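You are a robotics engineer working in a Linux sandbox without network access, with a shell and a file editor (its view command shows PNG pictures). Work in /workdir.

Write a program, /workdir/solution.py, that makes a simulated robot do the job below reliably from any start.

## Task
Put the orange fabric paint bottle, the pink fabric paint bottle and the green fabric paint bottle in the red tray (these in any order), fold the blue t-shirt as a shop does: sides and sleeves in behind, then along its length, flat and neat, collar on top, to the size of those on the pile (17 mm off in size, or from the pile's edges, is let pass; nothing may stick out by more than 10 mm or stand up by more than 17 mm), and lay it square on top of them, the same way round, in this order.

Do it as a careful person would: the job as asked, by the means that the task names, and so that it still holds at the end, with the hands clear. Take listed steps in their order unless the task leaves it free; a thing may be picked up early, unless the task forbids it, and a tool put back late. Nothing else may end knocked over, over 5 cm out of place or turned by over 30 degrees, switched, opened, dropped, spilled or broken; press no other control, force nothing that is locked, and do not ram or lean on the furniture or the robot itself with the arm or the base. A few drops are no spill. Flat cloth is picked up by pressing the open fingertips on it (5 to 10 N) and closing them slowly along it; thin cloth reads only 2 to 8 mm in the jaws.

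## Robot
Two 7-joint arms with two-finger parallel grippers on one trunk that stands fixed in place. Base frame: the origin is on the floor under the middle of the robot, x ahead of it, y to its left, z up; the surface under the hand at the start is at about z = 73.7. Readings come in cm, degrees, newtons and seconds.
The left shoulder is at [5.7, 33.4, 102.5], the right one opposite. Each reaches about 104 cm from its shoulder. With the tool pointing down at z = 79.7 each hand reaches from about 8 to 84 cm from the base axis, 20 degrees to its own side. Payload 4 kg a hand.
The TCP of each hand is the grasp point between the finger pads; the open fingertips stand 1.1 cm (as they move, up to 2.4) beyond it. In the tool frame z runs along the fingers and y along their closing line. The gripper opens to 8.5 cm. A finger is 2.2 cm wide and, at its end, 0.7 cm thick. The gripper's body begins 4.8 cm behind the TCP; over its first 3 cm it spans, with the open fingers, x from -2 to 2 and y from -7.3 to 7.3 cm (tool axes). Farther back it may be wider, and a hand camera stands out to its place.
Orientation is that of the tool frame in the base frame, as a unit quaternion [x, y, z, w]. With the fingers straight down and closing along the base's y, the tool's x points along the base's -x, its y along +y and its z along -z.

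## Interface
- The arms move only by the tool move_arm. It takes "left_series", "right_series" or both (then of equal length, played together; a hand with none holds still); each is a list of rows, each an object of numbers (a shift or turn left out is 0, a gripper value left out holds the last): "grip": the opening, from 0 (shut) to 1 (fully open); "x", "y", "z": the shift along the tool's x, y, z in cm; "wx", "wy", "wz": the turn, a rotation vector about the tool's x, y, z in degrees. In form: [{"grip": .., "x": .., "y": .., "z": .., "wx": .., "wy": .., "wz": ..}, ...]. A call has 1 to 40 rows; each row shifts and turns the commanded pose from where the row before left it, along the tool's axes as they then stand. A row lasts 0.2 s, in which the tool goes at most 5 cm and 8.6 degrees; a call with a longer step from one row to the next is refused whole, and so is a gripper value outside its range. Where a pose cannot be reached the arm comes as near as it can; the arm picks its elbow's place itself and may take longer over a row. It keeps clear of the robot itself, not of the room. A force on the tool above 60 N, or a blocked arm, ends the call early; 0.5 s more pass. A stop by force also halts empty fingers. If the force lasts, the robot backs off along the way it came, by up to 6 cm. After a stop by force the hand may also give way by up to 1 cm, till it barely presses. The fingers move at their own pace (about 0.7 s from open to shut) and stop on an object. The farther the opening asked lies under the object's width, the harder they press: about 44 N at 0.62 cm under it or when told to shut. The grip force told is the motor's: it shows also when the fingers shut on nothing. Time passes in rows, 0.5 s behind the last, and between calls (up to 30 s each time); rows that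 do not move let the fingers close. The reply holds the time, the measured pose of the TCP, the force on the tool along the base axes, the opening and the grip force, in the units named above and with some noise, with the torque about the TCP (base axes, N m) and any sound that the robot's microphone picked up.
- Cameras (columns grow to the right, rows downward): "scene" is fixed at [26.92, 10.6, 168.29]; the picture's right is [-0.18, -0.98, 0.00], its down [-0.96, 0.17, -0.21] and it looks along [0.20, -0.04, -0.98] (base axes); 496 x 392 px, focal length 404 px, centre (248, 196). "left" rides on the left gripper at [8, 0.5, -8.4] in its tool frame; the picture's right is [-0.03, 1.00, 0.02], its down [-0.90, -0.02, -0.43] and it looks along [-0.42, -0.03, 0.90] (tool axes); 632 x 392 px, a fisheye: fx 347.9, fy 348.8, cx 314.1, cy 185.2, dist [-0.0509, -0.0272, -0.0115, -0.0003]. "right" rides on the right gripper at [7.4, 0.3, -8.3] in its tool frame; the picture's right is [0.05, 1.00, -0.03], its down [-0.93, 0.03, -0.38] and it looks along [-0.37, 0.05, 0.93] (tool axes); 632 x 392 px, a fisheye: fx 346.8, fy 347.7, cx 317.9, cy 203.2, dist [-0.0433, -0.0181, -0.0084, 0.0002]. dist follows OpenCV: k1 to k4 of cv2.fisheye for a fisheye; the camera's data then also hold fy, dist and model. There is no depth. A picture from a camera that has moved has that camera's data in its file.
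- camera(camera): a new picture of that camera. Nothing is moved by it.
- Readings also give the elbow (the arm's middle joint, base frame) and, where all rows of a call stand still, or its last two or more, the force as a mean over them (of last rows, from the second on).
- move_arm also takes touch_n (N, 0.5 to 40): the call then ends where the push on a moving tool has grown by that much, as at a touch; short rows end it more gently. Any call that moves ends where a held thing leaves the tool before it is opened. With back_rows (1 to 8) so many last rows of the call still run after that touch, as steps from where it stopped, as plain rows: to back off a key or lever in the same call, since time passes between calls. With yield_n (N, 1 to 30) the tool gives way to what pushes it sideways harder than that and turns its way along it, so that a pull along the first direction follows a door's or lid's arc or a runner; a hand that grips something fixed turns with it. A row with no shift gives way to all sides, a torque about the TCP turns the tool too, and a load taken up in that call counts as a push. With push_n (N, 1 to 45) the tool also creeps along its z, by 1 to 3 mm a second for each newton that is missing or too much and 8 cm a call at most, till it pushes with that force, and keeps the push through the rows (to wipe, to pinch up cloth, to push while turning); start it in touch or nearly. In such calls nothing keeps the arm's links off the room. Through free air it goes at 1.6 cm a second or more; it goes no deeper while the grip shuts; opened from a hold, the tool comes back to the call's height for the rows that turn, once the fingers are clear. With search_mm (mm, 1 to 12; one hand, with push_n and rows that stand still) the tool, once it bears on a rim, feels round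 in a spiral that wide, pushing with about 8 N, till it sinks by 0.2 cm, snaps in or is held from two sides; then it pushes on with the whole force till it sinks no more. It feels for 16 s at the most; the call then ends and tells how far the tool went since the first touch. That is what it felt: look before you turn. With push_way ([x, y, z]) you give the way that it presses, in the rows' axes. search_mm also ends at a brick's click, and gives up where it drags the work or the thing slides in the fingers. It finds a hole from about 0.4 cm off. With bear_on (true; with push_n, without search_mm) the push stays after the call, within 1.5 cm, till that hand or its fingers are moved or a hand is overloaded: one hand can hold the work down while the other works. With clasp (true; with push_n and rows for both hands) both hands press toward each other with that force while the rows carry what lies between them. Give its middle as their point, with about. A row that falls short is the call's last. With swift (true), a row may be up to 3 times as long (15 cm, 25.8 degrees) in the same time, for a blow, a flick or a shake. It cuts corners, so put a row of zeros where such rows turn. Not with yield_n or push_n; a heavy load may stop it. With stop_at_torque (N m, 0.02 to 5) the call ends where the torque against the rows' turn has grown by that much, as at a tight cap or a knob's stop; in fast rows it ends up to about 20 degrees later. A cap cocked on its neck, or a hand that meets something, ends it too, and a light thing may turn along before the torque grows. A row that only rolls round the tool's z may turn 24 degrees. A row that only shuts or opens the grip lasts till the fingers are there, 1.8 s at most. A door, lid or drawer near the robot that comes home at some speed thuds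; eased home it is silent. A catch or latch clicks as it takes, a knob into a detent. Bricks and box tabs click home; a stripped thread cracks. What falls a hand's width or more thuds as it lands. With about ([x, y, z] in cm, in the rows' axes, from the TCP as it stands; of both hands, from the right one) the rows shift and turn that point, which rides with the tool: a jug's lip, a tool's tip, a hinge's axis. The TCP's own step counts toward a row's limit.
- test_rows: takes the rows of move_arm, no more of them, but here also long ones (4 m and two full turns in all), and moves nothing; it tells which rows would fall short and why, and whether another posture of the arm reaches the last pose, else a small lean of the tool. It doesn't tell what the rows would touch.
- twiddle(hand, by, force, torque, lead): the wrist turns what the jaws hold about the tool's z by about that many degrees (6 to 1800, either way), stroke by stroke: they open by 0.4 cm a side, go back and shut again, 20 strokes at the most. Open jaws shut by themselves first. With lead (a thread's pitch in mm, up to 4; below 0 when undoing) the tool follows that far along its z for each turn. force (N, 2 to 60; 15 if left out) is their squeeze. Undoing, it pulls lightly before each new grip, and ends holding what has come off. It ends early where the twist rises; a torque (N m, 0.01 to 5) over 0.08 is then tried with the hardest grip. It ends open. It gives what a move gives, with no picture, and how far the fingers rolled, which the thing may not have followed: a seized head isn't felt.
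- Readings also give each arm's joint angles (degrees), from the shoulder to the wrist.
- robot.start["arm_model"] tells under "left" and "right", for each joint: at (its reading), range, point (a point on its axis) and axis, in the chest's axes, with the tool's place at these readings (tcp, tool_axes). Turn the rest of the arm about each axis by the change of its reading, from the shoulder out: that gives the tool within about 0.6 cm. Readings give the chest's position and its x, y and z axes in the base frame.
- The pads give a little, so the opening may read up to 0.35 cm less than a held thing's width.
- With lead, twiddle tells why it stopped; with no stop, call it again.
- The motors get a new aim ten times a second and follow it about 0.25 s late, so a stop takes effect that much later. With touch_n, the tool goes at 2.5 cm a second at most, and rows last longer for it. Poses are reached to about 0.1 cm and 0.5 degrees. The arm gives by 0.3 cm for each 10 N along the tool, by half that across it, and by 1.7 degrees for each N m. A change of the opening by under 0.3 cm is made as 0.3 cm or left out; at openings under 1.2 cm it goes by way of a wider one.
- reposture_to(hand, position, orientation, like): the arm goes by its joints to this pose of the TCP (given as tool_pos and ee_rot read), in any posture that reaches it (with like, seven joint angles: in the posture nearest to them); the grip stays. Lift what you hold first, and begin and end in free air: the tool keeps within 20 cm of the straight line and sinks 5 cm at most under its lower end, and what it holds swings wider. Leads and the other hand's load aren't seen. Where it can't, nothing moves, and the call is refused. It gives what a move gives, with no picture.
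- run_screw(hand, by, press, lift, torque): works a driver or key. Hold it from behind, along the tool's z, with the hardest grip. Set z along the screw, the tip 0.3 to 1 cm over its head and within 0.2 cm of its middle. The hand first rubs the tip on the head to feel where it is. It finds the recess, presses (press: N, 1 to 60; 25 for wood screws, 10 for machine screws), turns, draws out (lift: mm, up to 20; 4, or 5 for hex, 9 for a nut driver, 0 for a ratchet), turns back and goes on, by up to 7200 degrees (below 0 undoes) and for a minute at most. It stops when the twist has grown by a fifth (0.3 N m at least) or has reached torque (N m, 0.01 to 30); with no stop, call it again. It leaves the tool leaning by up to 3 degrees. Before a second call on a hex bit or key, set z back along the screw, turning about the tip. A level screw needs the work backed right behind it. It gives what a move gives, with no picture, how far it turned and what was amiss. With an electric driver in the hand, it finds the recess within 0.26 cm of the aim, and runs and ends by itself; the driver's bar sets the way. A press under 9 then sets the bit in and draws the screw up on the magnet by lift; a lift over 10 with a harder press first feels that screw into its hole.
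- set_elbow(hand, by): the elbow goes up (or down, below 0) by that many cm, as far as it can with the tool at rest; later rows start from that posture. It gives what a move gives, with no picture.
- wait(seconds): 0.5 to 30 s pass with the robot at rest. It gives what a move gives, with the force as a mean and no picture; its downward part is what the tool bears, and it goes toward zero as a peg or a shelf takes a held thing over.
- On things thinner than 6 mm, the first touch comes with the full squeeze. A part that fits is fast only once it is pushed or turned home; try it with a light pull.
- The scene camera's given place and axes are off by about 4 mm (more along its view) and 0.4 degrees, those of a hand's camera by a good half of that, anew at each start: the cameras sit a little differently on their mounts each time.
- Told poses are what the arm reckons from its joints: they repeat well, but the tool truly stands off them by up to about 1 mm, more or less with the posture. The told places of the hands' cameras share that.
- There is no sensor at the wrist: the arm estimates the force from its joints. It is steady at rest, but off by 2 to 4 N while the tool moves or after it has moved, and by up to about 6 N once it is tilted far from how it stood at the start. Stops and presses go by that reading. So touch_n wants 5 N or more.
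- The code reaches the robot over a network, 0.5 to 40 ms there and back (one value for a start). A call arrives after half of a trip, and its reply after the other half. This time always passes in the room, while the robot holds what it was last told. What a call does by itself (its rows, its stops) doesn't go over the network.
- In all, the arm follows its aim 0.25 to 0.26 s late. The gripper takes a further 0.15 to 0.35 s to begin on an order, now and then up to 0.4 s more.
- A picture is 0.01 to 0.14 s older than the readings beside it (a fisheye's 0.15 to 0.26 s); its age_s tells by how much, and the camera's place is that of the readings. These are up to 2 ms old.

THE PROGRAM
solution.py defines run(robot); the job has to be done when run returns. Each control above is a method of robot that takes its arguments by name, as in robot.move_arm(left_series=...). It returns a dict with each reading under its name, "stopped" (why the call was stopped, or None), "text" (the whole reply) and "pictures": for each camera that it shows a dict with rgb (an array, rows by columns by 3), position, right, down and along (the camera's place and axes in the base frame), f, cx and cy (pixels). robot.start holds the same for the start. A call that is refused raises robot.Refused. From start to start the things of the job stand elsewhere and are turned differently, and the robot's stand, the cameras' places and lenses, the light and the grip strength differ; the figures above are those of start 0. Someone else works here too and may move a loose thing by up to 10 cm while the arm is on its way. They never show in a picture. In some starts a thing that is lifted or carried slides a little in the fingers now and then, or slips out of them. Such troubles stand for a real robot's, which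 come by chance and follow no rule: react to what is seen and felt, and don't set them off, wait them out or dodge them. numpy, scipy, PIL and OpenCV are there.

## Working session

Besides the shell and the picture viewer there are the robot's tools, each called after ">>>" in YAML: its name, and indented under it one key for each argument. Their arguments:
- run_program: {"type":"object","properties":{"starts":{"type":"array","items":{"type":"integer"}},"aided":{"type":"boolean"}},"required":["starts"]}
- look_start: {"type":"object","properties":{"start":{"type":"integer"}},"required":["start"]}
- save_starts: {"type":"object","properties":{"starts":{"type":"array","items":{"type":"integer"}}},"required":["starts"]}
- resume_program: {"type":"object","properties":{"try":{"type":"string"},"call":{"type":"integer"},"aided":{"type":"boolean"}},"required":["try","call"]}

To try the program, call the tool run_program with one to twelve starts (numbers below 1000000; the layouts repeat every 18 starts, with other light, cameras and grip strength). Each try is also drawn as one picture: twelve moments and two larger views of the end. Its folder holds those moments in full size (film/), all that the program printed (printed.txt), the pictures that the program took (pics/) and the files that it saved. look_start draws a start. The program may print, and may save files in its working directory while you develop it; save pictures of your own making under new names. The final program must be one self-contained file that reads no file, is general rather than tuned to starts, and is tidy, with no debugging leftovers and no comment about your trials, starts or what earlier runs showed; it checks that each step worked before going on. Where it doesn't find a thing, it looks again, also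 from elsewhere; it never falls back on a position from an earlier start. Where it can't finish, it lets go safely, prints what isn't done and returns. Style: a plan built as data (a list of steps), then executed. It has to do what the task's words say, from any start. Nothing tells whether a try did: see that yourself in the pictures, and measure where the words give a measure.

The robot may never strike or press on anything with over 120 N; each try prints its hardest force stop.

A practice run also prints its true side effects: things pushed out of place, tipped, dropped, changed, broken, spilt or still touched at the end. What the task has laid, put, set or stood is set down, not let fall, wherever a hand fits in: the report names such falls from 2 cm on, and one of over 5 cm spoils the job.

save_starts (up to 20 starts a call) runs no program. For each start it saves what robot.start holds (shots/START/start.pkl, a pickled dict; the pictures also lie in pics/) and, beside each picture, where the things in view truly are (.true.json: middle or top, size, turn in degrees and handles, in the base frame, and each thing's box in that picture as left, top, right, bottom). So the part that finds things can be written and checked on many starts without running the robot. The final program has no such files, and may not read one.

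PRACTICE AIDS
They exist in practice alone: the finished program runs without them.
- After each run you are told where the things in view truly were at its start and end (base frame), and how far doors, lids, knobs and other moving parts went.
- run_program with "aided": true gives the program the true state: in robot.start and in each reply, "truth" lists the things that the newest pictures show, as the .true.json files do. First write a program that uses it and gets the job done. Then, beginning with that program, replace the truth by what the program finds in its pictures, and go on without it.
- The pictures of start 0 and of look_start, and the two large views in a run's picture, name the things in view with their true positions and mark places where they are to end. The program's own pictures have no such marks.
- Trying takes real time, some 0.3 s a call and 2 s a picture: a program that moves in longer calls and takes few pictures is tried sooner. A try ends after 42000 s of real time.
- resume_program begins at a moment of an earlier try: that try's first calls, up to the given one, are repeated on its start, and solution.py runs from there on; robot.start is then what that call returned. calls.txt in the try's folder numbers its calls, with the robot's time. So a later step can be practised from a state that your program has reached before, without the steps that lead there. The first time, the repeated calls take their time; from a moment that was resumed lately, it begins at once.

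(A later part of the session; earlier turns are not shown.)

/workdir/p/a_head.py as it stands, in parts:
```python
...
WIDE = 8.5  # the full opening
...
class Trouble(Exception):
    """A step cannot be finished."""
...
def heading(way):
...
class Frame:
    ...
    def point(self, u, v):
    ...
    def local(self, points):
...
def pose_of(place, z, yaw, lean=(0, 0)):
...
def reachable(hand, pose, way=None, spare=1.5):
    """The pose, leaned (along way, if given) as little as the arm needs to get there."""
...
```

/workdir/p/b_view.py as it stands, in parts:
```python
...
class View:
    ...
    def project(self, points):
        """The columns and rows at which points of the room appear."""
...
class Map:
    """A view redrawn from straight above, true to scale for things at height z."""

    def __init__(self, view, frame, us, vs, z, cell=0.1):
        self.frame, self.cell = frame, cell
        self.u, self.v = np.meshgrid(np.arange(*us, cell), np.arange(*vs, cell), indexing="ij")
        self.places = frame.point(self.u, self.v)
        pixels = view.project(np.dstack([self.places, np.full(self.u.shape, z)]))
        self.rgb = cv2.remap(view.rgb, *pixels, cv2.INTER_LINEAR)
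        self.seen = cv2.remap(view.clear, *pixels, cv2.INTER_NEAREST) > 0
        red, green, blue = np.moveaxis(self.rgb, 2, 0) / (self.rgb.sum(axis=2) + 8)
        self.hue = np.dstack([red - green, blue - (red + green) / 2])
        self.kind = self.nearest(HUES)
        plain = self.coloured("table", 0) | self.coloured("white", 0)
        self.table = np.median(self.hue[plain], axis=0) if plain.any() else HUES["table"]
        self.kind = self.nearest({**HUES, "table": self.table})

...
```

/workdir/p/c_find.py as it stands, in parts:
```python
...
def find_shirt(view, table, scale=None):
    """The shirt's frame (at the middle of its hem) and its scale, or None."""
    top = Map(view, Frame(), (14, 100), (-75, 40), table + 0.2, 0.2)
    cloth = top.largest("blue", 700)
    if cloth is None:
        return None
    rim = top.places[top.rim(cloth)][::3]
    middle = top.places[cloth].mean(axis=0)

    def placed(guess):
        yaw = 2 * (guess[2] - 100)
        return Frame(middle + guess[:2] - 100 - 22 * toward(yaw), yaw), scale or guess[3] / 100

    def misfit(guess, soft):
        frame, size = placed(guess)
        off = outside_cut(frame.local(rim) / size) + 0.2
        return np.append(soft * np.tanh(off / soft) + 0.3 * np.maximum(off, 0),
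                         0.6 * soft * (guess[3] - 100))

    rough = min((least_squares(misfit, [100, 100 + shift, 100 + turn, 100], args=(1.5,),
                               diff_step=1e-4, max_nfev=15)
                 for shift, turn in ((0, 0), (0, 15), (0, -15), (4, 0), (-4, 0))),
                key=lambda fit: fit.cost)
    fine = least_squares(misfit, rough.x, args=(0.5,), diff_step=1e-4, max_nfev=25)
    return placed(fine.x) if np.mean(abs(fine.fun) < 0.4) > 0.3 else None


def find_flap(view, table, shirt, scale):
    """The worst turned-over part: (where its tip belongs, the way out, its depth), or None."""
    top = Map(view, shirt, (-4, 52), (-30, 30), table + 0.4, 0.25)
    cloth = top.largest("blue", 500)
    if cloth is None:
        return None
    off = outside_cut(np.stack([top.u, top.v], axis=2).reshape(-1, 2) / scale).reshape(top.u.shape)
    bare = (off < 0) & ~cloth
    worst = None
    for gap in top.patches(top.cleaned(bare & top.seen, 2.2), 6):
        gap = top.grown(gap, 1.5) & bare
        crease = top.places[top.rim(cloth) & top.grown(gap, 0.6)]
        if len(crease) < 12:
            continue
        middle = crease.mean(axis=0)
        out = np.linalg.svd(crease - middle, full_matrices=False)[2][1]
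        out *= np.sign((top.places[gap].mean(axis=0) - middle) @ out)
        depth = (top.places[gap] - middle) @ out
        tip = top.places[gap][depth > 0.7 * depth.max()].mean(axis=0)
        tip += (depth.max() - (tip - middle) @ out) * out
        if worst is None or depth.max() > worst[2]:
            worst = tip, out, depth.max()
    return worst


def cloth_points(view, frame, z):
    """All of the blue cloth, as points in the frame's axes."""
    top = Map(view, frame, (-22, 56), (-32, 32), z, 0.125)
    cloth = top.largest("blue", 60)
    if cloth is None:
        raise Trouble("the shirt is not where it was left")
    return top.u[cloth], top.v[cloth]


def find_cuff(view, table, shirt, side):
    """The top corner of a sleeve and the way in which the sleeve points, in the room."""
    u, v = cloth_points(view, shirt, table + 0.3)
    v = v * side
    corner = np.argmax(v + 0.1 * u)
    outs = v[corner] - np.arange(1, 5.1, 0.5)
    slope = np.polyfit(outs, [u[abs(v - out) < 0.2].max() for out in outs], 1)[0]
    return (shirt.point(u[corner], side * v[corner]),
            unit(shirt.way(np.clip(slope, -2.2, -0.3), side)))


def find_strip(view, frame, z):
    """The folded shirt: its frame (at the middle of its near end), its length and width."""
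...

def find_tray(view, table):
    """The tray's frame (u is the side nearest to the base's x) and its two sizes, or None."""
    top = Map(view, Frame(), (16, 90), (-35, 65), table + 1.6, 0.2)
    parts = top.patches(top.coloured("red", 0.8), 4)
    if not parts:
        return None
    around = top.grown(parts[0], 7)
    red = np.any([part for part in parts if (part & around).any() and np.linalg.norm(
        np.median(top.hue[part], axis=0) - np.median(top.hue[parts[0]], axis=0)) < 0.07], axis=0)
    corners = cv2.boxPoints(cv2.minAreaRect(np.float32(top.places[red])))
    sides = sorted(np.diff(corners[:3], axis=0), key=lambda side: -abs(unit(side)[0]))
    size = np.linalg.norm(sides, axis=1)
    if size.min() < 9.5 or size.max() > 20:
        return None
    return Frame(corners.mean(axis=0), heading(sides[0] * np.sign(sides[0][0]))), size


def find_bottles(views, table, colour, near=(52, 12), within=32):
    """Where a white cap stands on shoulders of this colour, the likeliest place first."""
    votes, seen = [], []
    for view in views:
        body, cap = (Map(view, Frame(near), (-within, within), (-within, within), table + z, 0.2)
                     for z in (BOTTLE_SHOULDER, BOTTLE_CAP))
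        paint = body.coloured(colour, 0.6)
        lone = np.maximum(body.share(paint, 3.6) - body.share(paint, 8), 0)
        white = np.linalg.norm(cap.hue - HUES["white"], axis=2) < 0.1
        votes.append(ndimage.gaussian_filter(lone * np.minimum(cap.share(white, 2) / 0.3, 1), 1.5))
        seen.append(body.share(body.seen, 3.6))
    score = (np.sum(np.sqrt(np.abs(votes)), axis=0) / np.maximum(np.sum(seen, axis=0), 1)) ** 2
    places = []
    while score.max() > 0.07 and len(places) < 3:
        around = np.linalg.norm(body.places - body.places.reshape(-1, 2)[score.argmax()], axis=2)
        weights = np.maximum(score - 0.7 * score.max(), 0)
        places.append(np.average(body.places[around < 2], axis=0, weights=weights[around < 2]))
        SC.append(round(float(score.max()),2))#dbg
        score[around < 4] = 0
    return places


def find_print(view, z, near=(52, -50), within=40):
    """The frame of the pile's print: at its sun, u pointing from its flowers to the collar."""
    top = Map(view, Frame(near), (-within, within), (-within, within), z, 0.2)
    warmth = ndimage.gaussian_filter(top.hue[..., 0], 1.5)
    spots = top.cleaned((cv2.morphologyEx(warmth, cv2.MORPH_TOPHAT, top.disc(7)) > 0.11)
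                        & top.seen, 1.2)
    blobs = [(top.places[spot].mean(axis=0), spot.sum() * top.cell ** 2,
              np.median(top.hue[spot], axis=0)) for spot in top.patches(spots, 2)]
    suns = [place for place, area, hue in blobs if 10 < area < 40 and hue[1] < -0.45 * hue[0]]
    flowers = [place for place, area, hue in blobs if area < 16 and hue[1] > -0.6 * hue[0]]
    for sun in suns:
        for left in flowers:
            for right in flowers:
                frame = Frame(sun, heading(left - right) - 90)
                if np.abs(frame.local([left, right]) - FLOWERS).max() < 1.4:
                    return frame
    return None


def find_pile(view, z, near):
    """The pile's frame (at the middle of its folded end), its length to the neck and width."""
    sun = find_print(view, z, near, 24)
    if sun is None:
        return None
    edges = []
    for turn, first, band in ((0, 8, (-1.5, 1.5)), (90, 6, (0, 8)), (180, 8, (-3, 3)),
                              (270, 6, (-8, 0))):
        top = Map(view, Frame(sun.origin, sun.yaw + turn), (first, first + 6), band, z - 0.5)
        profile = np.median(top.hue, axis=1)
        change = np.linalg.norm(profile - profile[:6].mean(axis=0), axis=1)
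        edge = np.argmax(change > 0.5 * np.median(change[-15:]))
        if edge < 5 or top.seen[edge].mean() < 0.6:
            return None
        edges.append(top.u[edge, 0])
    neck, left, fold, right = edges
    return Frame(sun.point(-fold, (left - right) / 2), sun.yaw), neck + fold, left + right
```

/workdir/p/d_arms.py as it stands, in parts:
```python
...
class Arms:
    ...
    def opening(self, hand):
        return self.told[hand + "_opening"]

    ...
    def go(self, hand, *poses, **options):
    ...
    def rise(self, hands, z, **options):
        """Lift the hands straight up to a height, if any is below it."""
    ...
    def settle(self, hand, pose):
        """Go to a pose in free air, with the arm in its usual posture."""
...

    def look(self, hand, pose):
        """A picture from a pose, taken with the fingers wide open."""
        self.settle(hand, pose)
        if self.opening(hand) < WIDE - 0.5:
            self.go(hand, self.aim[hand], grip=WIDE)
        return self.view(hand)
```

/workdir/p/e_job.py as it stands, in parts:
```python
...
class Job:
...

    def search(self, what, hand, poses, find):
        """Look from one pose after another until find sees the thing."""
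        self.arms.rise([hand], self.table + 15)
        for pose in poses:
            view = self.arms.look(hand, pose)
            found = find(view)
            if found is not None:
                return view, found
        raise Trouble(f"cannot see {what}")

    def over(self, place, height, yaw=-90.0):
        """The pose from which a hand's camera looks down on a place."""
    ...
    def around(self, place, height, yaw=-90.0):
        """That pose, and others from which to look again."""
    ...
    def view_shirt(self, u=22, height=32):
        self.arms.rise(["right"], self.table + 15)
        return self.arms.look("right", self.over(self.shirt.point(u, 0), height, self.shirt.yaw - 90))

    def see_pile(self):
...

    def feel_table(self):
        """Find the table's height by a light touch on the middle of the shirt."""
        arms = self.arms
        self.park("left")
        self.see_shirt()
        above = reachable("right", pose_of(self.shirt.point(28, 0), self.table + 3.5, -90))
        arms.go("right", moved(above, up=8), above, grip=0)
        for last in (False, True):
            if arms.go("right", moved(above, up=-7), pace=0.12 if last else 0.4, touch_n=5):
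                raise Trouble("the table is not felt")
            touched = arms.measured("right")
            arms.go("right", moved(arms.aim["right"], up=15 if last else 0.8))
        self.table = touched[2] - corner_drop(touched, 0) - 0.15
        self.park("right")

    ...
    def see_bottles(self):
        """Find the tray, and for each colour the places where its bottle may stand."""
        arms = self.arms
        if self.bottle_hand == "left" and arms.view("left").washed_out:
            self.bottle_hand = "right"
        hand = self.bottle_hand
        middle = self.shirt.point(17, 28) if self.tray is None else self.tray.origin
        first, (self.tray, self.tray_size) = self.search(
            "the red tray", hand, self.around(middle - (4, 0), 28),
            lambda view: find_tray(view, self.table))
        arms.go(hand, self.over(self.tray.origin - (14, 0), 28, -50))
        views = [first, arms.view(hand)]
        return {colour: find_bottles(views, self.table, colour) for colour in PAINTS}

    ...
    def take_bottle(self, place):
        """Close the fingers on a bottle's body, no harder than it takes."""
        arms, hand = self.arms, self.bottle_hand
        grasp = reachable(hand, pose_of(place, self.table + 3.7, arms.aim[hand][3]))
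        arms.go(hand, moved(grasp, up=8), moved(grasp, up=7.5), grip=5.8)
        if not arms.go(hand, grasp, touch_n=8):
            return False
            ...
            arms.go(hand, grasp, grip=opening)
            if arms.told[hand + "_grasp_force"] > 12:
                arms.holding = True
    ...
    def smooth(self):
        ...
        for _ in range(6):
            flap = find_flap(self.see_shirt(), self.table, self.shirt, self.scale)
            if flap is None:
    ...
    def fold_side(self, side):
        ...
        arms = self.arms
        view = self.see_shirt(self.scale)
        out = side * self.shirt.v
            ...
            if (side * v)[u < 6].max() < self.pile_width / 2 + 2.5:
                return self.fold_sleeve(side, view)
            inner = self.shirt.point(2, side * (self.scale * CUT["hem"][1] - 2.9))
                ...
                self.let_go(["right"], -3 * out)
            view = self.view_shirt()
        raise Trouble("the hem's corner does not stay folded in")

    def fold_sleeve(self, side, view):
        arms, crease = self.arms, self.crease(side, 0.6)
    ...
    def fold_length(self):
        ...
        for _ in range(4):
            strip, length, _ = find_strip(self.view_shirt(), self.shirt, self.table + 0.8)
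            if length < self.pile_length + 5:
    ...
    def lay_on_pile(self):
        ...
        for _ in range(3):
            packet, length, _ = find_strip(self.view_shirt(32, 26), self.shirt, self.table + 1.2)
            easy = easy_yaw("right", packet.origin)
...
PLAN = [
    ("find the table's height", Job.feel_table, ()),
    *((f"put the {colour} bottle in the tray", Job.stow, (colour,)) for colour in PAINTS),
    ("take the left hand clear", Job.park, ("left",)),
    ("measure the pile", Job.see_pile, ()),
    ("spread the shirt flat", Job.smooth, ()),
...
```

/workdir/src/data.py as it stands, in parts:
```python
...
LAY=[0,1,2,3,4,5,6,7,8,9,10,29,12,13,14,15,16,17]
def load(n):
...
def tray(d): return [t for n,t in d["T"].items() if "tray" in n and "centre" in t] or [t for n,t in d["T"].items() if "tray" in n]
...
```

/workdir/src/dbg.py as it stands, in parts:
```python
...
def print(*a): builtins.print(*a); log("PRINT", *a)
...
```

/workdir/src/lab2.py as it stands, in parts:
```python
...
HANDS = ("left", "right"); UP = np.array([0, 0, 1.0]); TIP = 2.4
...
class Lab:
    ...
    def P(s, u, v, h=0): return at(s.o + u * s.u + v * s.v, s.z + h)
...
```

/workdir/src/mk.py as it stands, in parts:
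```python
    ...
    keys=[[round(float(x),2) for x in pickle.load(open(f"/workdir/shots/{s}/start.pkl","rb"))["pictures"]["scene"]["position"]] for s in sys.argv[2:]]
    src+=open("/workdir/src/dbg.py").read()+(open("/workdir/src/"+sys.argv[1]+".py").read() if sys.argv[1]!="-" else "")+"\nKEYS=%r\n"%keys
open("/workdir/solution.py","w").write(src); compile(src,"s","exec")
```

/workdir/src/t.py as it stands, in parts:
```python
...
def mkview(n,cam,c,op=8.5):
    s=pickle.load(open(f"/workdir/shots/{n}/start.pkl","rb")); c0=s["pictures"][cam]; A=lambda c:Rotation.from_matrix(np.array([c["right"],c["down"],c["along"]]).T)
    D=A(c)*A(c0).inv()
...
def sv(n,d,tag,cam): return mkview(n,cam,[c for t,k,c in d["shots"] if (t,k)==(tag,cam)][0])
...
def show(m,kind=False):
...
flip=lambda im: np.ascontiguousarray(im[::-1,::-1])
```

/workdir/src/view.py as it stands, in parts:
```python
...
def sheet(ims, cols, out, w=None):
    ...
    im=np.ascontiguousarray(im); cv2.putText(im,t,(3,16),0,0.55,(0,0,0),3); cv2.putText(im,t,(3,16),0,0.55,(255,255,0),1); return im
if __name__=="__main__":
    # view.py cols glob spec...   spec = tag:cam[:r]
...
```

```bash
cd /workdir/p; sed -i 's/^BOTTLE_SHOULDER, BOTTLE_CAP = .*/PAINTS = ("orange", "pink", "green")\n&\nPILE_HEIGHT = 4.0/' a_head.py
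cd ../src; python3 - <<'E'
from t import *
for n in LAY:
    d=load(n); P=d["T"]["folded white t-shirt"]; r=find_pile(sv(n,d,"d","right"),d["z"]+4,P["centre"][:2])
    print(n,r and "%s %.1f %.1f"%(r[0].local(P["centre"]).round(1),r[1],r[2]),end="; ")
for n in (8,26,44,62):
    d=pickle.load(open(f"/workdir/runs/013_start{n}/shots.pkl","rb")); V=[(t,mkview(n,"right",c)) for t,k,c in d["shots"] if t in("side0","side1","done")]
    f,s=find_shirt(V[0][1],d["z"],1.0); c,o=find_cuff(V[0][1],d["z"],f,-1); print(n,f.origin.round(1),round(f.yaw,1),f.local(c).round(1),round(heading(o)-f.yaw))
    for k in (1,2): r=find_strip(V[k][1],f,d["z"]+.4+.4*k); print("   ",f.local(r[0].origin).round(1),round(r[0].yaw,1),round(r[1],1),round(r[2],1))
E
```

```text
0 [10.6 -0.1] 20.7 17.4; 1 [11.  -0.3] 20.7 17.3; 2 [10.9 -0.1] 20.8 17.7; 3 [10.7 -0. ] 20.5 17.2; 4 [10.5  0. ] 20.5 17.2; 5 [10.8  0.1] 20.7 17.4; 6 [10.9 -0. ] 20.7 17.3; 7 [11.  -0.3] 20.8 17.4; 8 [11.2 -0. ] 20.9 17.4; 9 [11.1 -0. ] 20.7 17.5; 10 [11. -0.] 20.7 17.4; 29 [10.6  0.2] 20.5 17.1; 12 [10.9  0.3] 20.5 17.2; 13 [11.2  0.2] 20.6 17.4; 14 [10.6 -0.2] 20.8 17.5; 15 [11.1  0.3] 20.5 17.0; 16 [10.8  0.1] 20.7 17.4; 17 [11.1  0.1] 20.9 17.4; 8 [ 32.7 -17.6] -3.1 [ 34.  -25.6] -107
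    [ 0.5 -0.3] -1.8 42.0 17.0
    [20.4  0.5] -2.7 21.8 17.2
26 [ 33.2 -18. ] -2.1 [ 33.9 -25.5] -107
    [ 0.5 -0.1] -1.4 41.8 17.2
    [25.   1.7] -6.8 21.1 17.4
44 [ 32.7 -18. ] -1.7 [ 33.9 -25.6] -107
    [ 0.4 -1. ] -0.1 42.2 17.3
    [21.7 -0.2] -0.6 21.1 17.5
62 [ 33.3 -18. ] -2.7 [ 34.1 -25.6] -120
    [ 0.1 -0.2] -1.7 42.8 17.9
    [22.6 -0.3] 0.1 21.9 18.1
```

```bash
cd /workdir/p; sed -i 's/(90, 6, (0, 8))/(90, 6, (-8, 0))/; s/(270, 6, (-8, 0))/(270, 6, (0, 8))/' c_find.py; cd ../src; python3 - <<'E'
from t import *
ims=[]
for n in (8,26,44,62,80,98):
    d=pickle.load(open(f"/workdir/runs/013_start{n}/shots.pkl","rb")); V=[(t,mkview(n,"right",c)) for t,k,c in d["shots"] if t in("side0","side1","done")]
    f,s=find_shirt(V[0][1],d["z"],1.0); ims.append(flip(show(Map(V[0][1],f,(-10,55),(-40,40),d["z"],.2))))
sheet(ims,3,"/workdir/v/a.png",1800)
import glob
A=[]
for g in glob.glob("/workdir/shots/*/start.pkl"):
    s=pickle.load(open(g,"rb"))
    for h in HANDS:
        c=s["pictures"][h]; r=Rotation.from_quat(s[h+"_ee_rot"]).inv(); a=r.apply(c["along"]); A.append([*r.apply(c["position"]-np.array(s[h+"_tool_pos"])),*np.degrees(np.arcsin(a[:2])),c["f"]])
print(np.percentile(A,[0,5,50,95,100],axis=0).round(1))
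E
```

```text
[[ 7.300e+00 -8.000e-01 -8.800e+00 -3.040e+01 -4.100e+00  3.195e+02]
 [ 7.400e+00 -6.000e-01 -8.700e+00 -2.990e+01 -3.400e+00  3.243e+02]
 [ 7.900e+00 -1.000e-01 -8.300e+00 -2.570e+01  0.000e+00  3.496e+02]
 [ 8.300e+00  5.000e-01 -7.900e+00 -2.100e+01  3.800e+00  3.680e+02]
 [ 8.400e+00  7.000e-01 -7.800e+00 -2.040e+01  4.000e+00  3.781e+02]]
```

View /workdir/v/a.png

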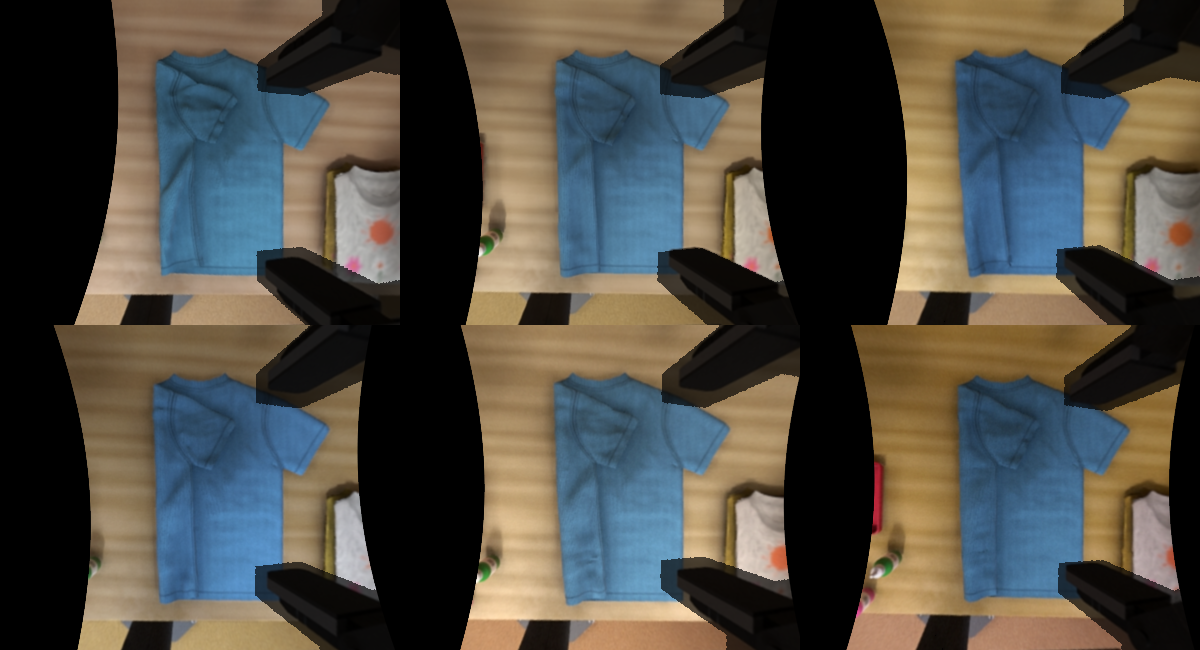

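```bash
cd /workdir/p; python3 - <<'E'
import re
def sub(f,*pairs):
    s=open(f).read()
    for a,b in zip(pairs[::2],pairs[1::2]):
        assert a in s,(f,a); s=s.replace(a,b)
    open(f,'w').write(s)
sub('b_view.py','''    """A view redrawn from straight above, true to scale for things at height z."""

    def __init__(self, view, frame''','''    """Views redrawn as one from straight above, true to scale for things at height z."""

    def __init__(self, views, frame''','''        pixels = view.project(np.dstack([self.places, np.full(self.u.shape, z)]))
        self.rgb = cv2.remap(view.rgb, *pixels, cv2.INTER_LINEAR)
        self.seen = cv2.remap(view.clear, *pixels, cv2.INTER_NEAREST) > 0
''','''        self.rgb = np.zeros((*self.u.shape, 3), np.float32)
        nearest = np.full(self.u.shape, np.inf)
        for view in views:
            pixels = view.project(np.dstack([self.places, np.full(self.u.shape, z)]))
            distance = np.linalg.norm(self.places - view.place[:2], axis=2)
            better = (cv2.remap(view.clear, *pixels, cv2.INTER_NEAREST) > 0) & (distance < nearest)
            self.rgb[better] = cv2.remap(view.rgb, *pixels, cv2.INTER_LINEAR)[better]
            nearest[better] = distance[better]
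        self.seen = nearest < np.inf
''')
s=open('c_find.py').read()
i=s.index("def find_bottles"); j=s.index("def find_print")
f=lambda t: re.sub(r'\(view,','(views,',t)
open('c_find.py','w').write(f(s[:i])+s[i:j].replace("Map(view,","Map([view],")+f(s[j:]))
s=open('e_job.py').read()
i=s.index("    def search"); j=s.index("    def feel_table")
s=s[:i]+'''    def scan(self, hand, place, height, apart=0):
        """Pictures looking down on a place: one, or two from either side of it."""
        arms = self.arms
        poses = [reachable(hand, pose_of(np.add(place, (0, side - 1)), self.table + height, -90, (0, 15)))
                 for side in sorted({-apart, apart})]
        arms.rise([hand], self.table + 15)
        arms.settle(hand, poses[0])
        views = []
        for pose in poses:
            arms.go(hand, pose, pose, grip=WIDE)
            views.append(arms.view(hand))
        return views

    def search(self, what, find, hand, place, height, apart=0):
        """Look at a place, and if need be round about it, until find sees the thing."""
        for shift, up in (((0, 0), 0), ((5, -4), 6), ((0, 15), 6), ((0, -15), 6), ((-10, 4), 6)):
            views = self.scan(hand, np.add(place, shift), height + up, apart)
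            found = find(views)
            if found is not None:
                return views, found
        raise Trouble(f"cannot see {what}")

    def park(self, hand):
        self.arms.rise([hand], self.table + 15)
        self.arms.settle(hand, pose_of((42, 45 if hand == "left" else -45), self.table + 27, -90))

    def see_shirt(self, scale=None):
        """Find the shirt by as much of its outline as lies flat; returns the pictures."""
        middle = (52, -18) if self.shirt is None else self.shirt.point(20, 0)
        views, (self.shirt, self.scale) = self.search(
            "the blue shirt", lambda views: find_shirt(views, self.table, scale), "right", middle, 33, 15)
        return views

    def view_shirt(self, u=22, v=0, apart=0, height=30):
        return self.scan("right", self.shirt.point(u, v), height, apart)

    def see_pile(self):
        z = self.table + PILE_HEIGHT
        if self.pile is None:
            _, sun = self.search("the pile", lambda views: find_print(views, z), "right", (50, -60), 36, 10)
            middle = sun.origin
        else:
            middle = self.pile.point(self.pile_length / 2, 0)
        _, (self.pile, self.pile_length, self.pile_width) = self.search(
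            "the pile", lambda views: find_pile(views, z, middle), "right", middle, 28, 4)

'''+s[j:]
open('e_job.py','w').write(s)
sub('e_job.py','''        first, (self.tray, self.tray_size) = self.search(
            "the red tray", hand, self.around(middle - (4, 0), 28),
            lambda view: find_tray(view, self.table))
        arms.go(hand, self.over(self.tray.origin - (14, 0), 28, -50))
        views = [first, arms.view(hand)]
''','''        views, (self.tray, self.tray_size) = self.search(
            "the red tray", lambda views: find_tray(views, self.table), hand, middle - (5, 0), 34, 9)
''','find_flap(self.see_shirt()','find_flap(self.see_shirt()',
'''        view = self.see_shirt(self.scale)''','''        views = self.see_shirt(self.scale)''',
'cloth_points(view,','cloth_points(views,','self.fold_sleeve(side, view)','self.fold_sleeve(side, views)','def fold_sleeve(self, side, view)','def fold_sleeve(self, side, views)',
'view = self.view_shirt()','views = self.view_shirt(22, 16 * side)','find_cuff(view,','find_cuff(views,',
'find_strip(self.view_shirt(), ','find_strip(self.view_shirt(apart=8), ','self.view_shirt(32, 26)','self.view_shirt(30, 0, 8, 24)',
'''        self.arms.rise(["right"], self.table + 15)
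        return self.arms.look("right", self.over(self.pile.point(self.pile_length / 2, 0), 28))
''','''        return self.scan("right", self.pile.point(self.pile_length / 2, 0), 28, 7)
''')
s=open('d_arms.py').read(); open('d_arms.py','w').write(s[:s.index("    def look(")]+"\n")
E
cat > ../src/ed.py <<'E'
def sub(f,*pairs):
    f="/workdir/p/"+f; s=open(f).read()
    for a,b in zip(pairs[::2],pairs[1::2]):
        assert a in s,(f,a); s=s.replace(a,b)
    open(f,'w').write(s)
def block(f,a,b,new):
    f="/workdir/p/"+f; s=open(f).read(); i=s.index(a); j=s.index(b,i+1) if b else len(s)
    open(f,'w').write(s[:i]+new+s[j:])
E
cat > ../src/x1.py <<'E'
del PLAN[7:]
E
cat > ../src/fake.py <<'E'
"""offline smoke test: kinematic robot, pictures rendered from a flat drawing of the table"""
import sys,os; sys.path.insert(0,"/workdir/src")
import numpy as np, pickle, cv2
from scipy.spatial.transform import Rotation as R
class Fake:
    class Refused(Exception): pass
    def __init__(s,n):
        s.start=pickle.load(open(f"/workdir/shots/{n}/start.pkl","rb")); s.s=dict(s.start); s.s["text"]=""
    def move_arm(s,**kw):
        s.s["stopped"]=None
        for h in ("left","right"):
            rows=kw.get(h+"_series")
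            if not rows: continue
            assert len(rows)<=40
            p=np.array(s.s[h+"_tool_pos"],float); r=R.from_quat(s.s[h+"_ee_rot"])
            for w in rows:
                d=np.array([w[k] for k in "xyz"]); t=np.array([w["w"+k] for k in "xyz"]); assert np.linalg.norm(d)<5 and np.linalg.norm(t)<8.6
                p=p+r.apply(d); r=r*R.from_rotvec(t,degrees=True)
                if "grip" in w: s.s[h+"_opening"]=max(w["grip"]*8.5,0.9); s.s[h+"_grasp_force"]=20*(w["grip"]<.4)
                if "touch_n" in kw and p[2]<76.5: s.s["stopped"]="touch"; break
            s.s[h+"_tool_pos"]=p.tolist(); s.s[h+"_ee_rot"]=r.as_quat().tolist()
        s.s["time"]+=.5+.2*len(kw.get("left_series") or kw["right_series"])
        return dict(s.s)
    def reposture_to(s,hand,position,orientation,like): s.s[hand+"_tool_pos"]=position; s.s[hand+"_ee_rot"]=orientation; return dict(s.s)
    def wait(s,seconds): return dict(s.s)
    def camera(s,camera): return dict(s.s)
os.makedirs("/tmp/f",exist_ok=True); os.chdir("/tmp/f")
G={"__name__":"sol"}; exec(compile(open("/workdir/solution.py").read(),"/workdir/solution.py","exec"),G)
import itertools
F=G["Frame"]; cyc=lambda *a:(lambda it:lambda *x,**k:next(it))(itertools.cycle(a)); A=np.array
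G["find_shirt"]=cyc((F((35,-15),2),1.0)); G["find_tray"]=cyc((F((52,13),1),A([14.,12]))); G["find_print"]=cyc(F((50,-55),5)); G["find_pile"]=cyc((F((40,-55),5),20.6,17.8))
G["find_flap"]=cyc((A([35.,-31]),A([-.6,-.8]),10.),None)
B={"orange":A([40.,22]),"pink":A([38.,10]),"green":A([46.,4])}; cur=[0]
def fb(v,t,c,*a):
    if a: cur[0]=c
    return [B[c]]
G["find_bottles"]=fb
lb=G["Job"].leave_bottle
def leave(self): B[cur[0]]=self.arms.aim["left"][:2].copy(); lb(self)
G["Job"].leave_bottle=leave
exec(open("/workdir/src/fake2.py").read())
G["run"](Fake(1000)); print("ok",G["JOB"][-1].arms.told["time"] if "JOB" in G else "")
E
cat > ../src/fake2.py <<'E'
G["cloth_points"]=cyc((A([1.,1]),A([16.,-16])),(A([1.,1]),A([8.,-8])))
G["find_cuff"]=cyc((A([65.,10]),A([-.7,.7])),(A([65.,-6]),A([-.7,.7])),(A([65.,-38]),A([-.7,-.7])),(A([65.,-22]),A([-.7,-.7])))
G["find_strip"]=cyc((F((35,-15),2),42.5,17.5),(F((56,-15),2),21.5,17.5),(F((56,-15),2),21.5,17.5),(F((40,-55),2),21.5,17.5),(F((40,-55),2),21.5,17.5))
E
cd ..; python3 src/mk.py - && time python3 src/fake.py; grep -c . /tmp/f/log.txt
```

```text
laid [0. 0.] -3 21.5 17.5
ok 216.89999999999995
214
real	0m2.706s
user	0m2.716s
sys	0m0.114s
```

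```bash
cd /workdir; python3 src/mk.py x1
```

```text
(no output)
```

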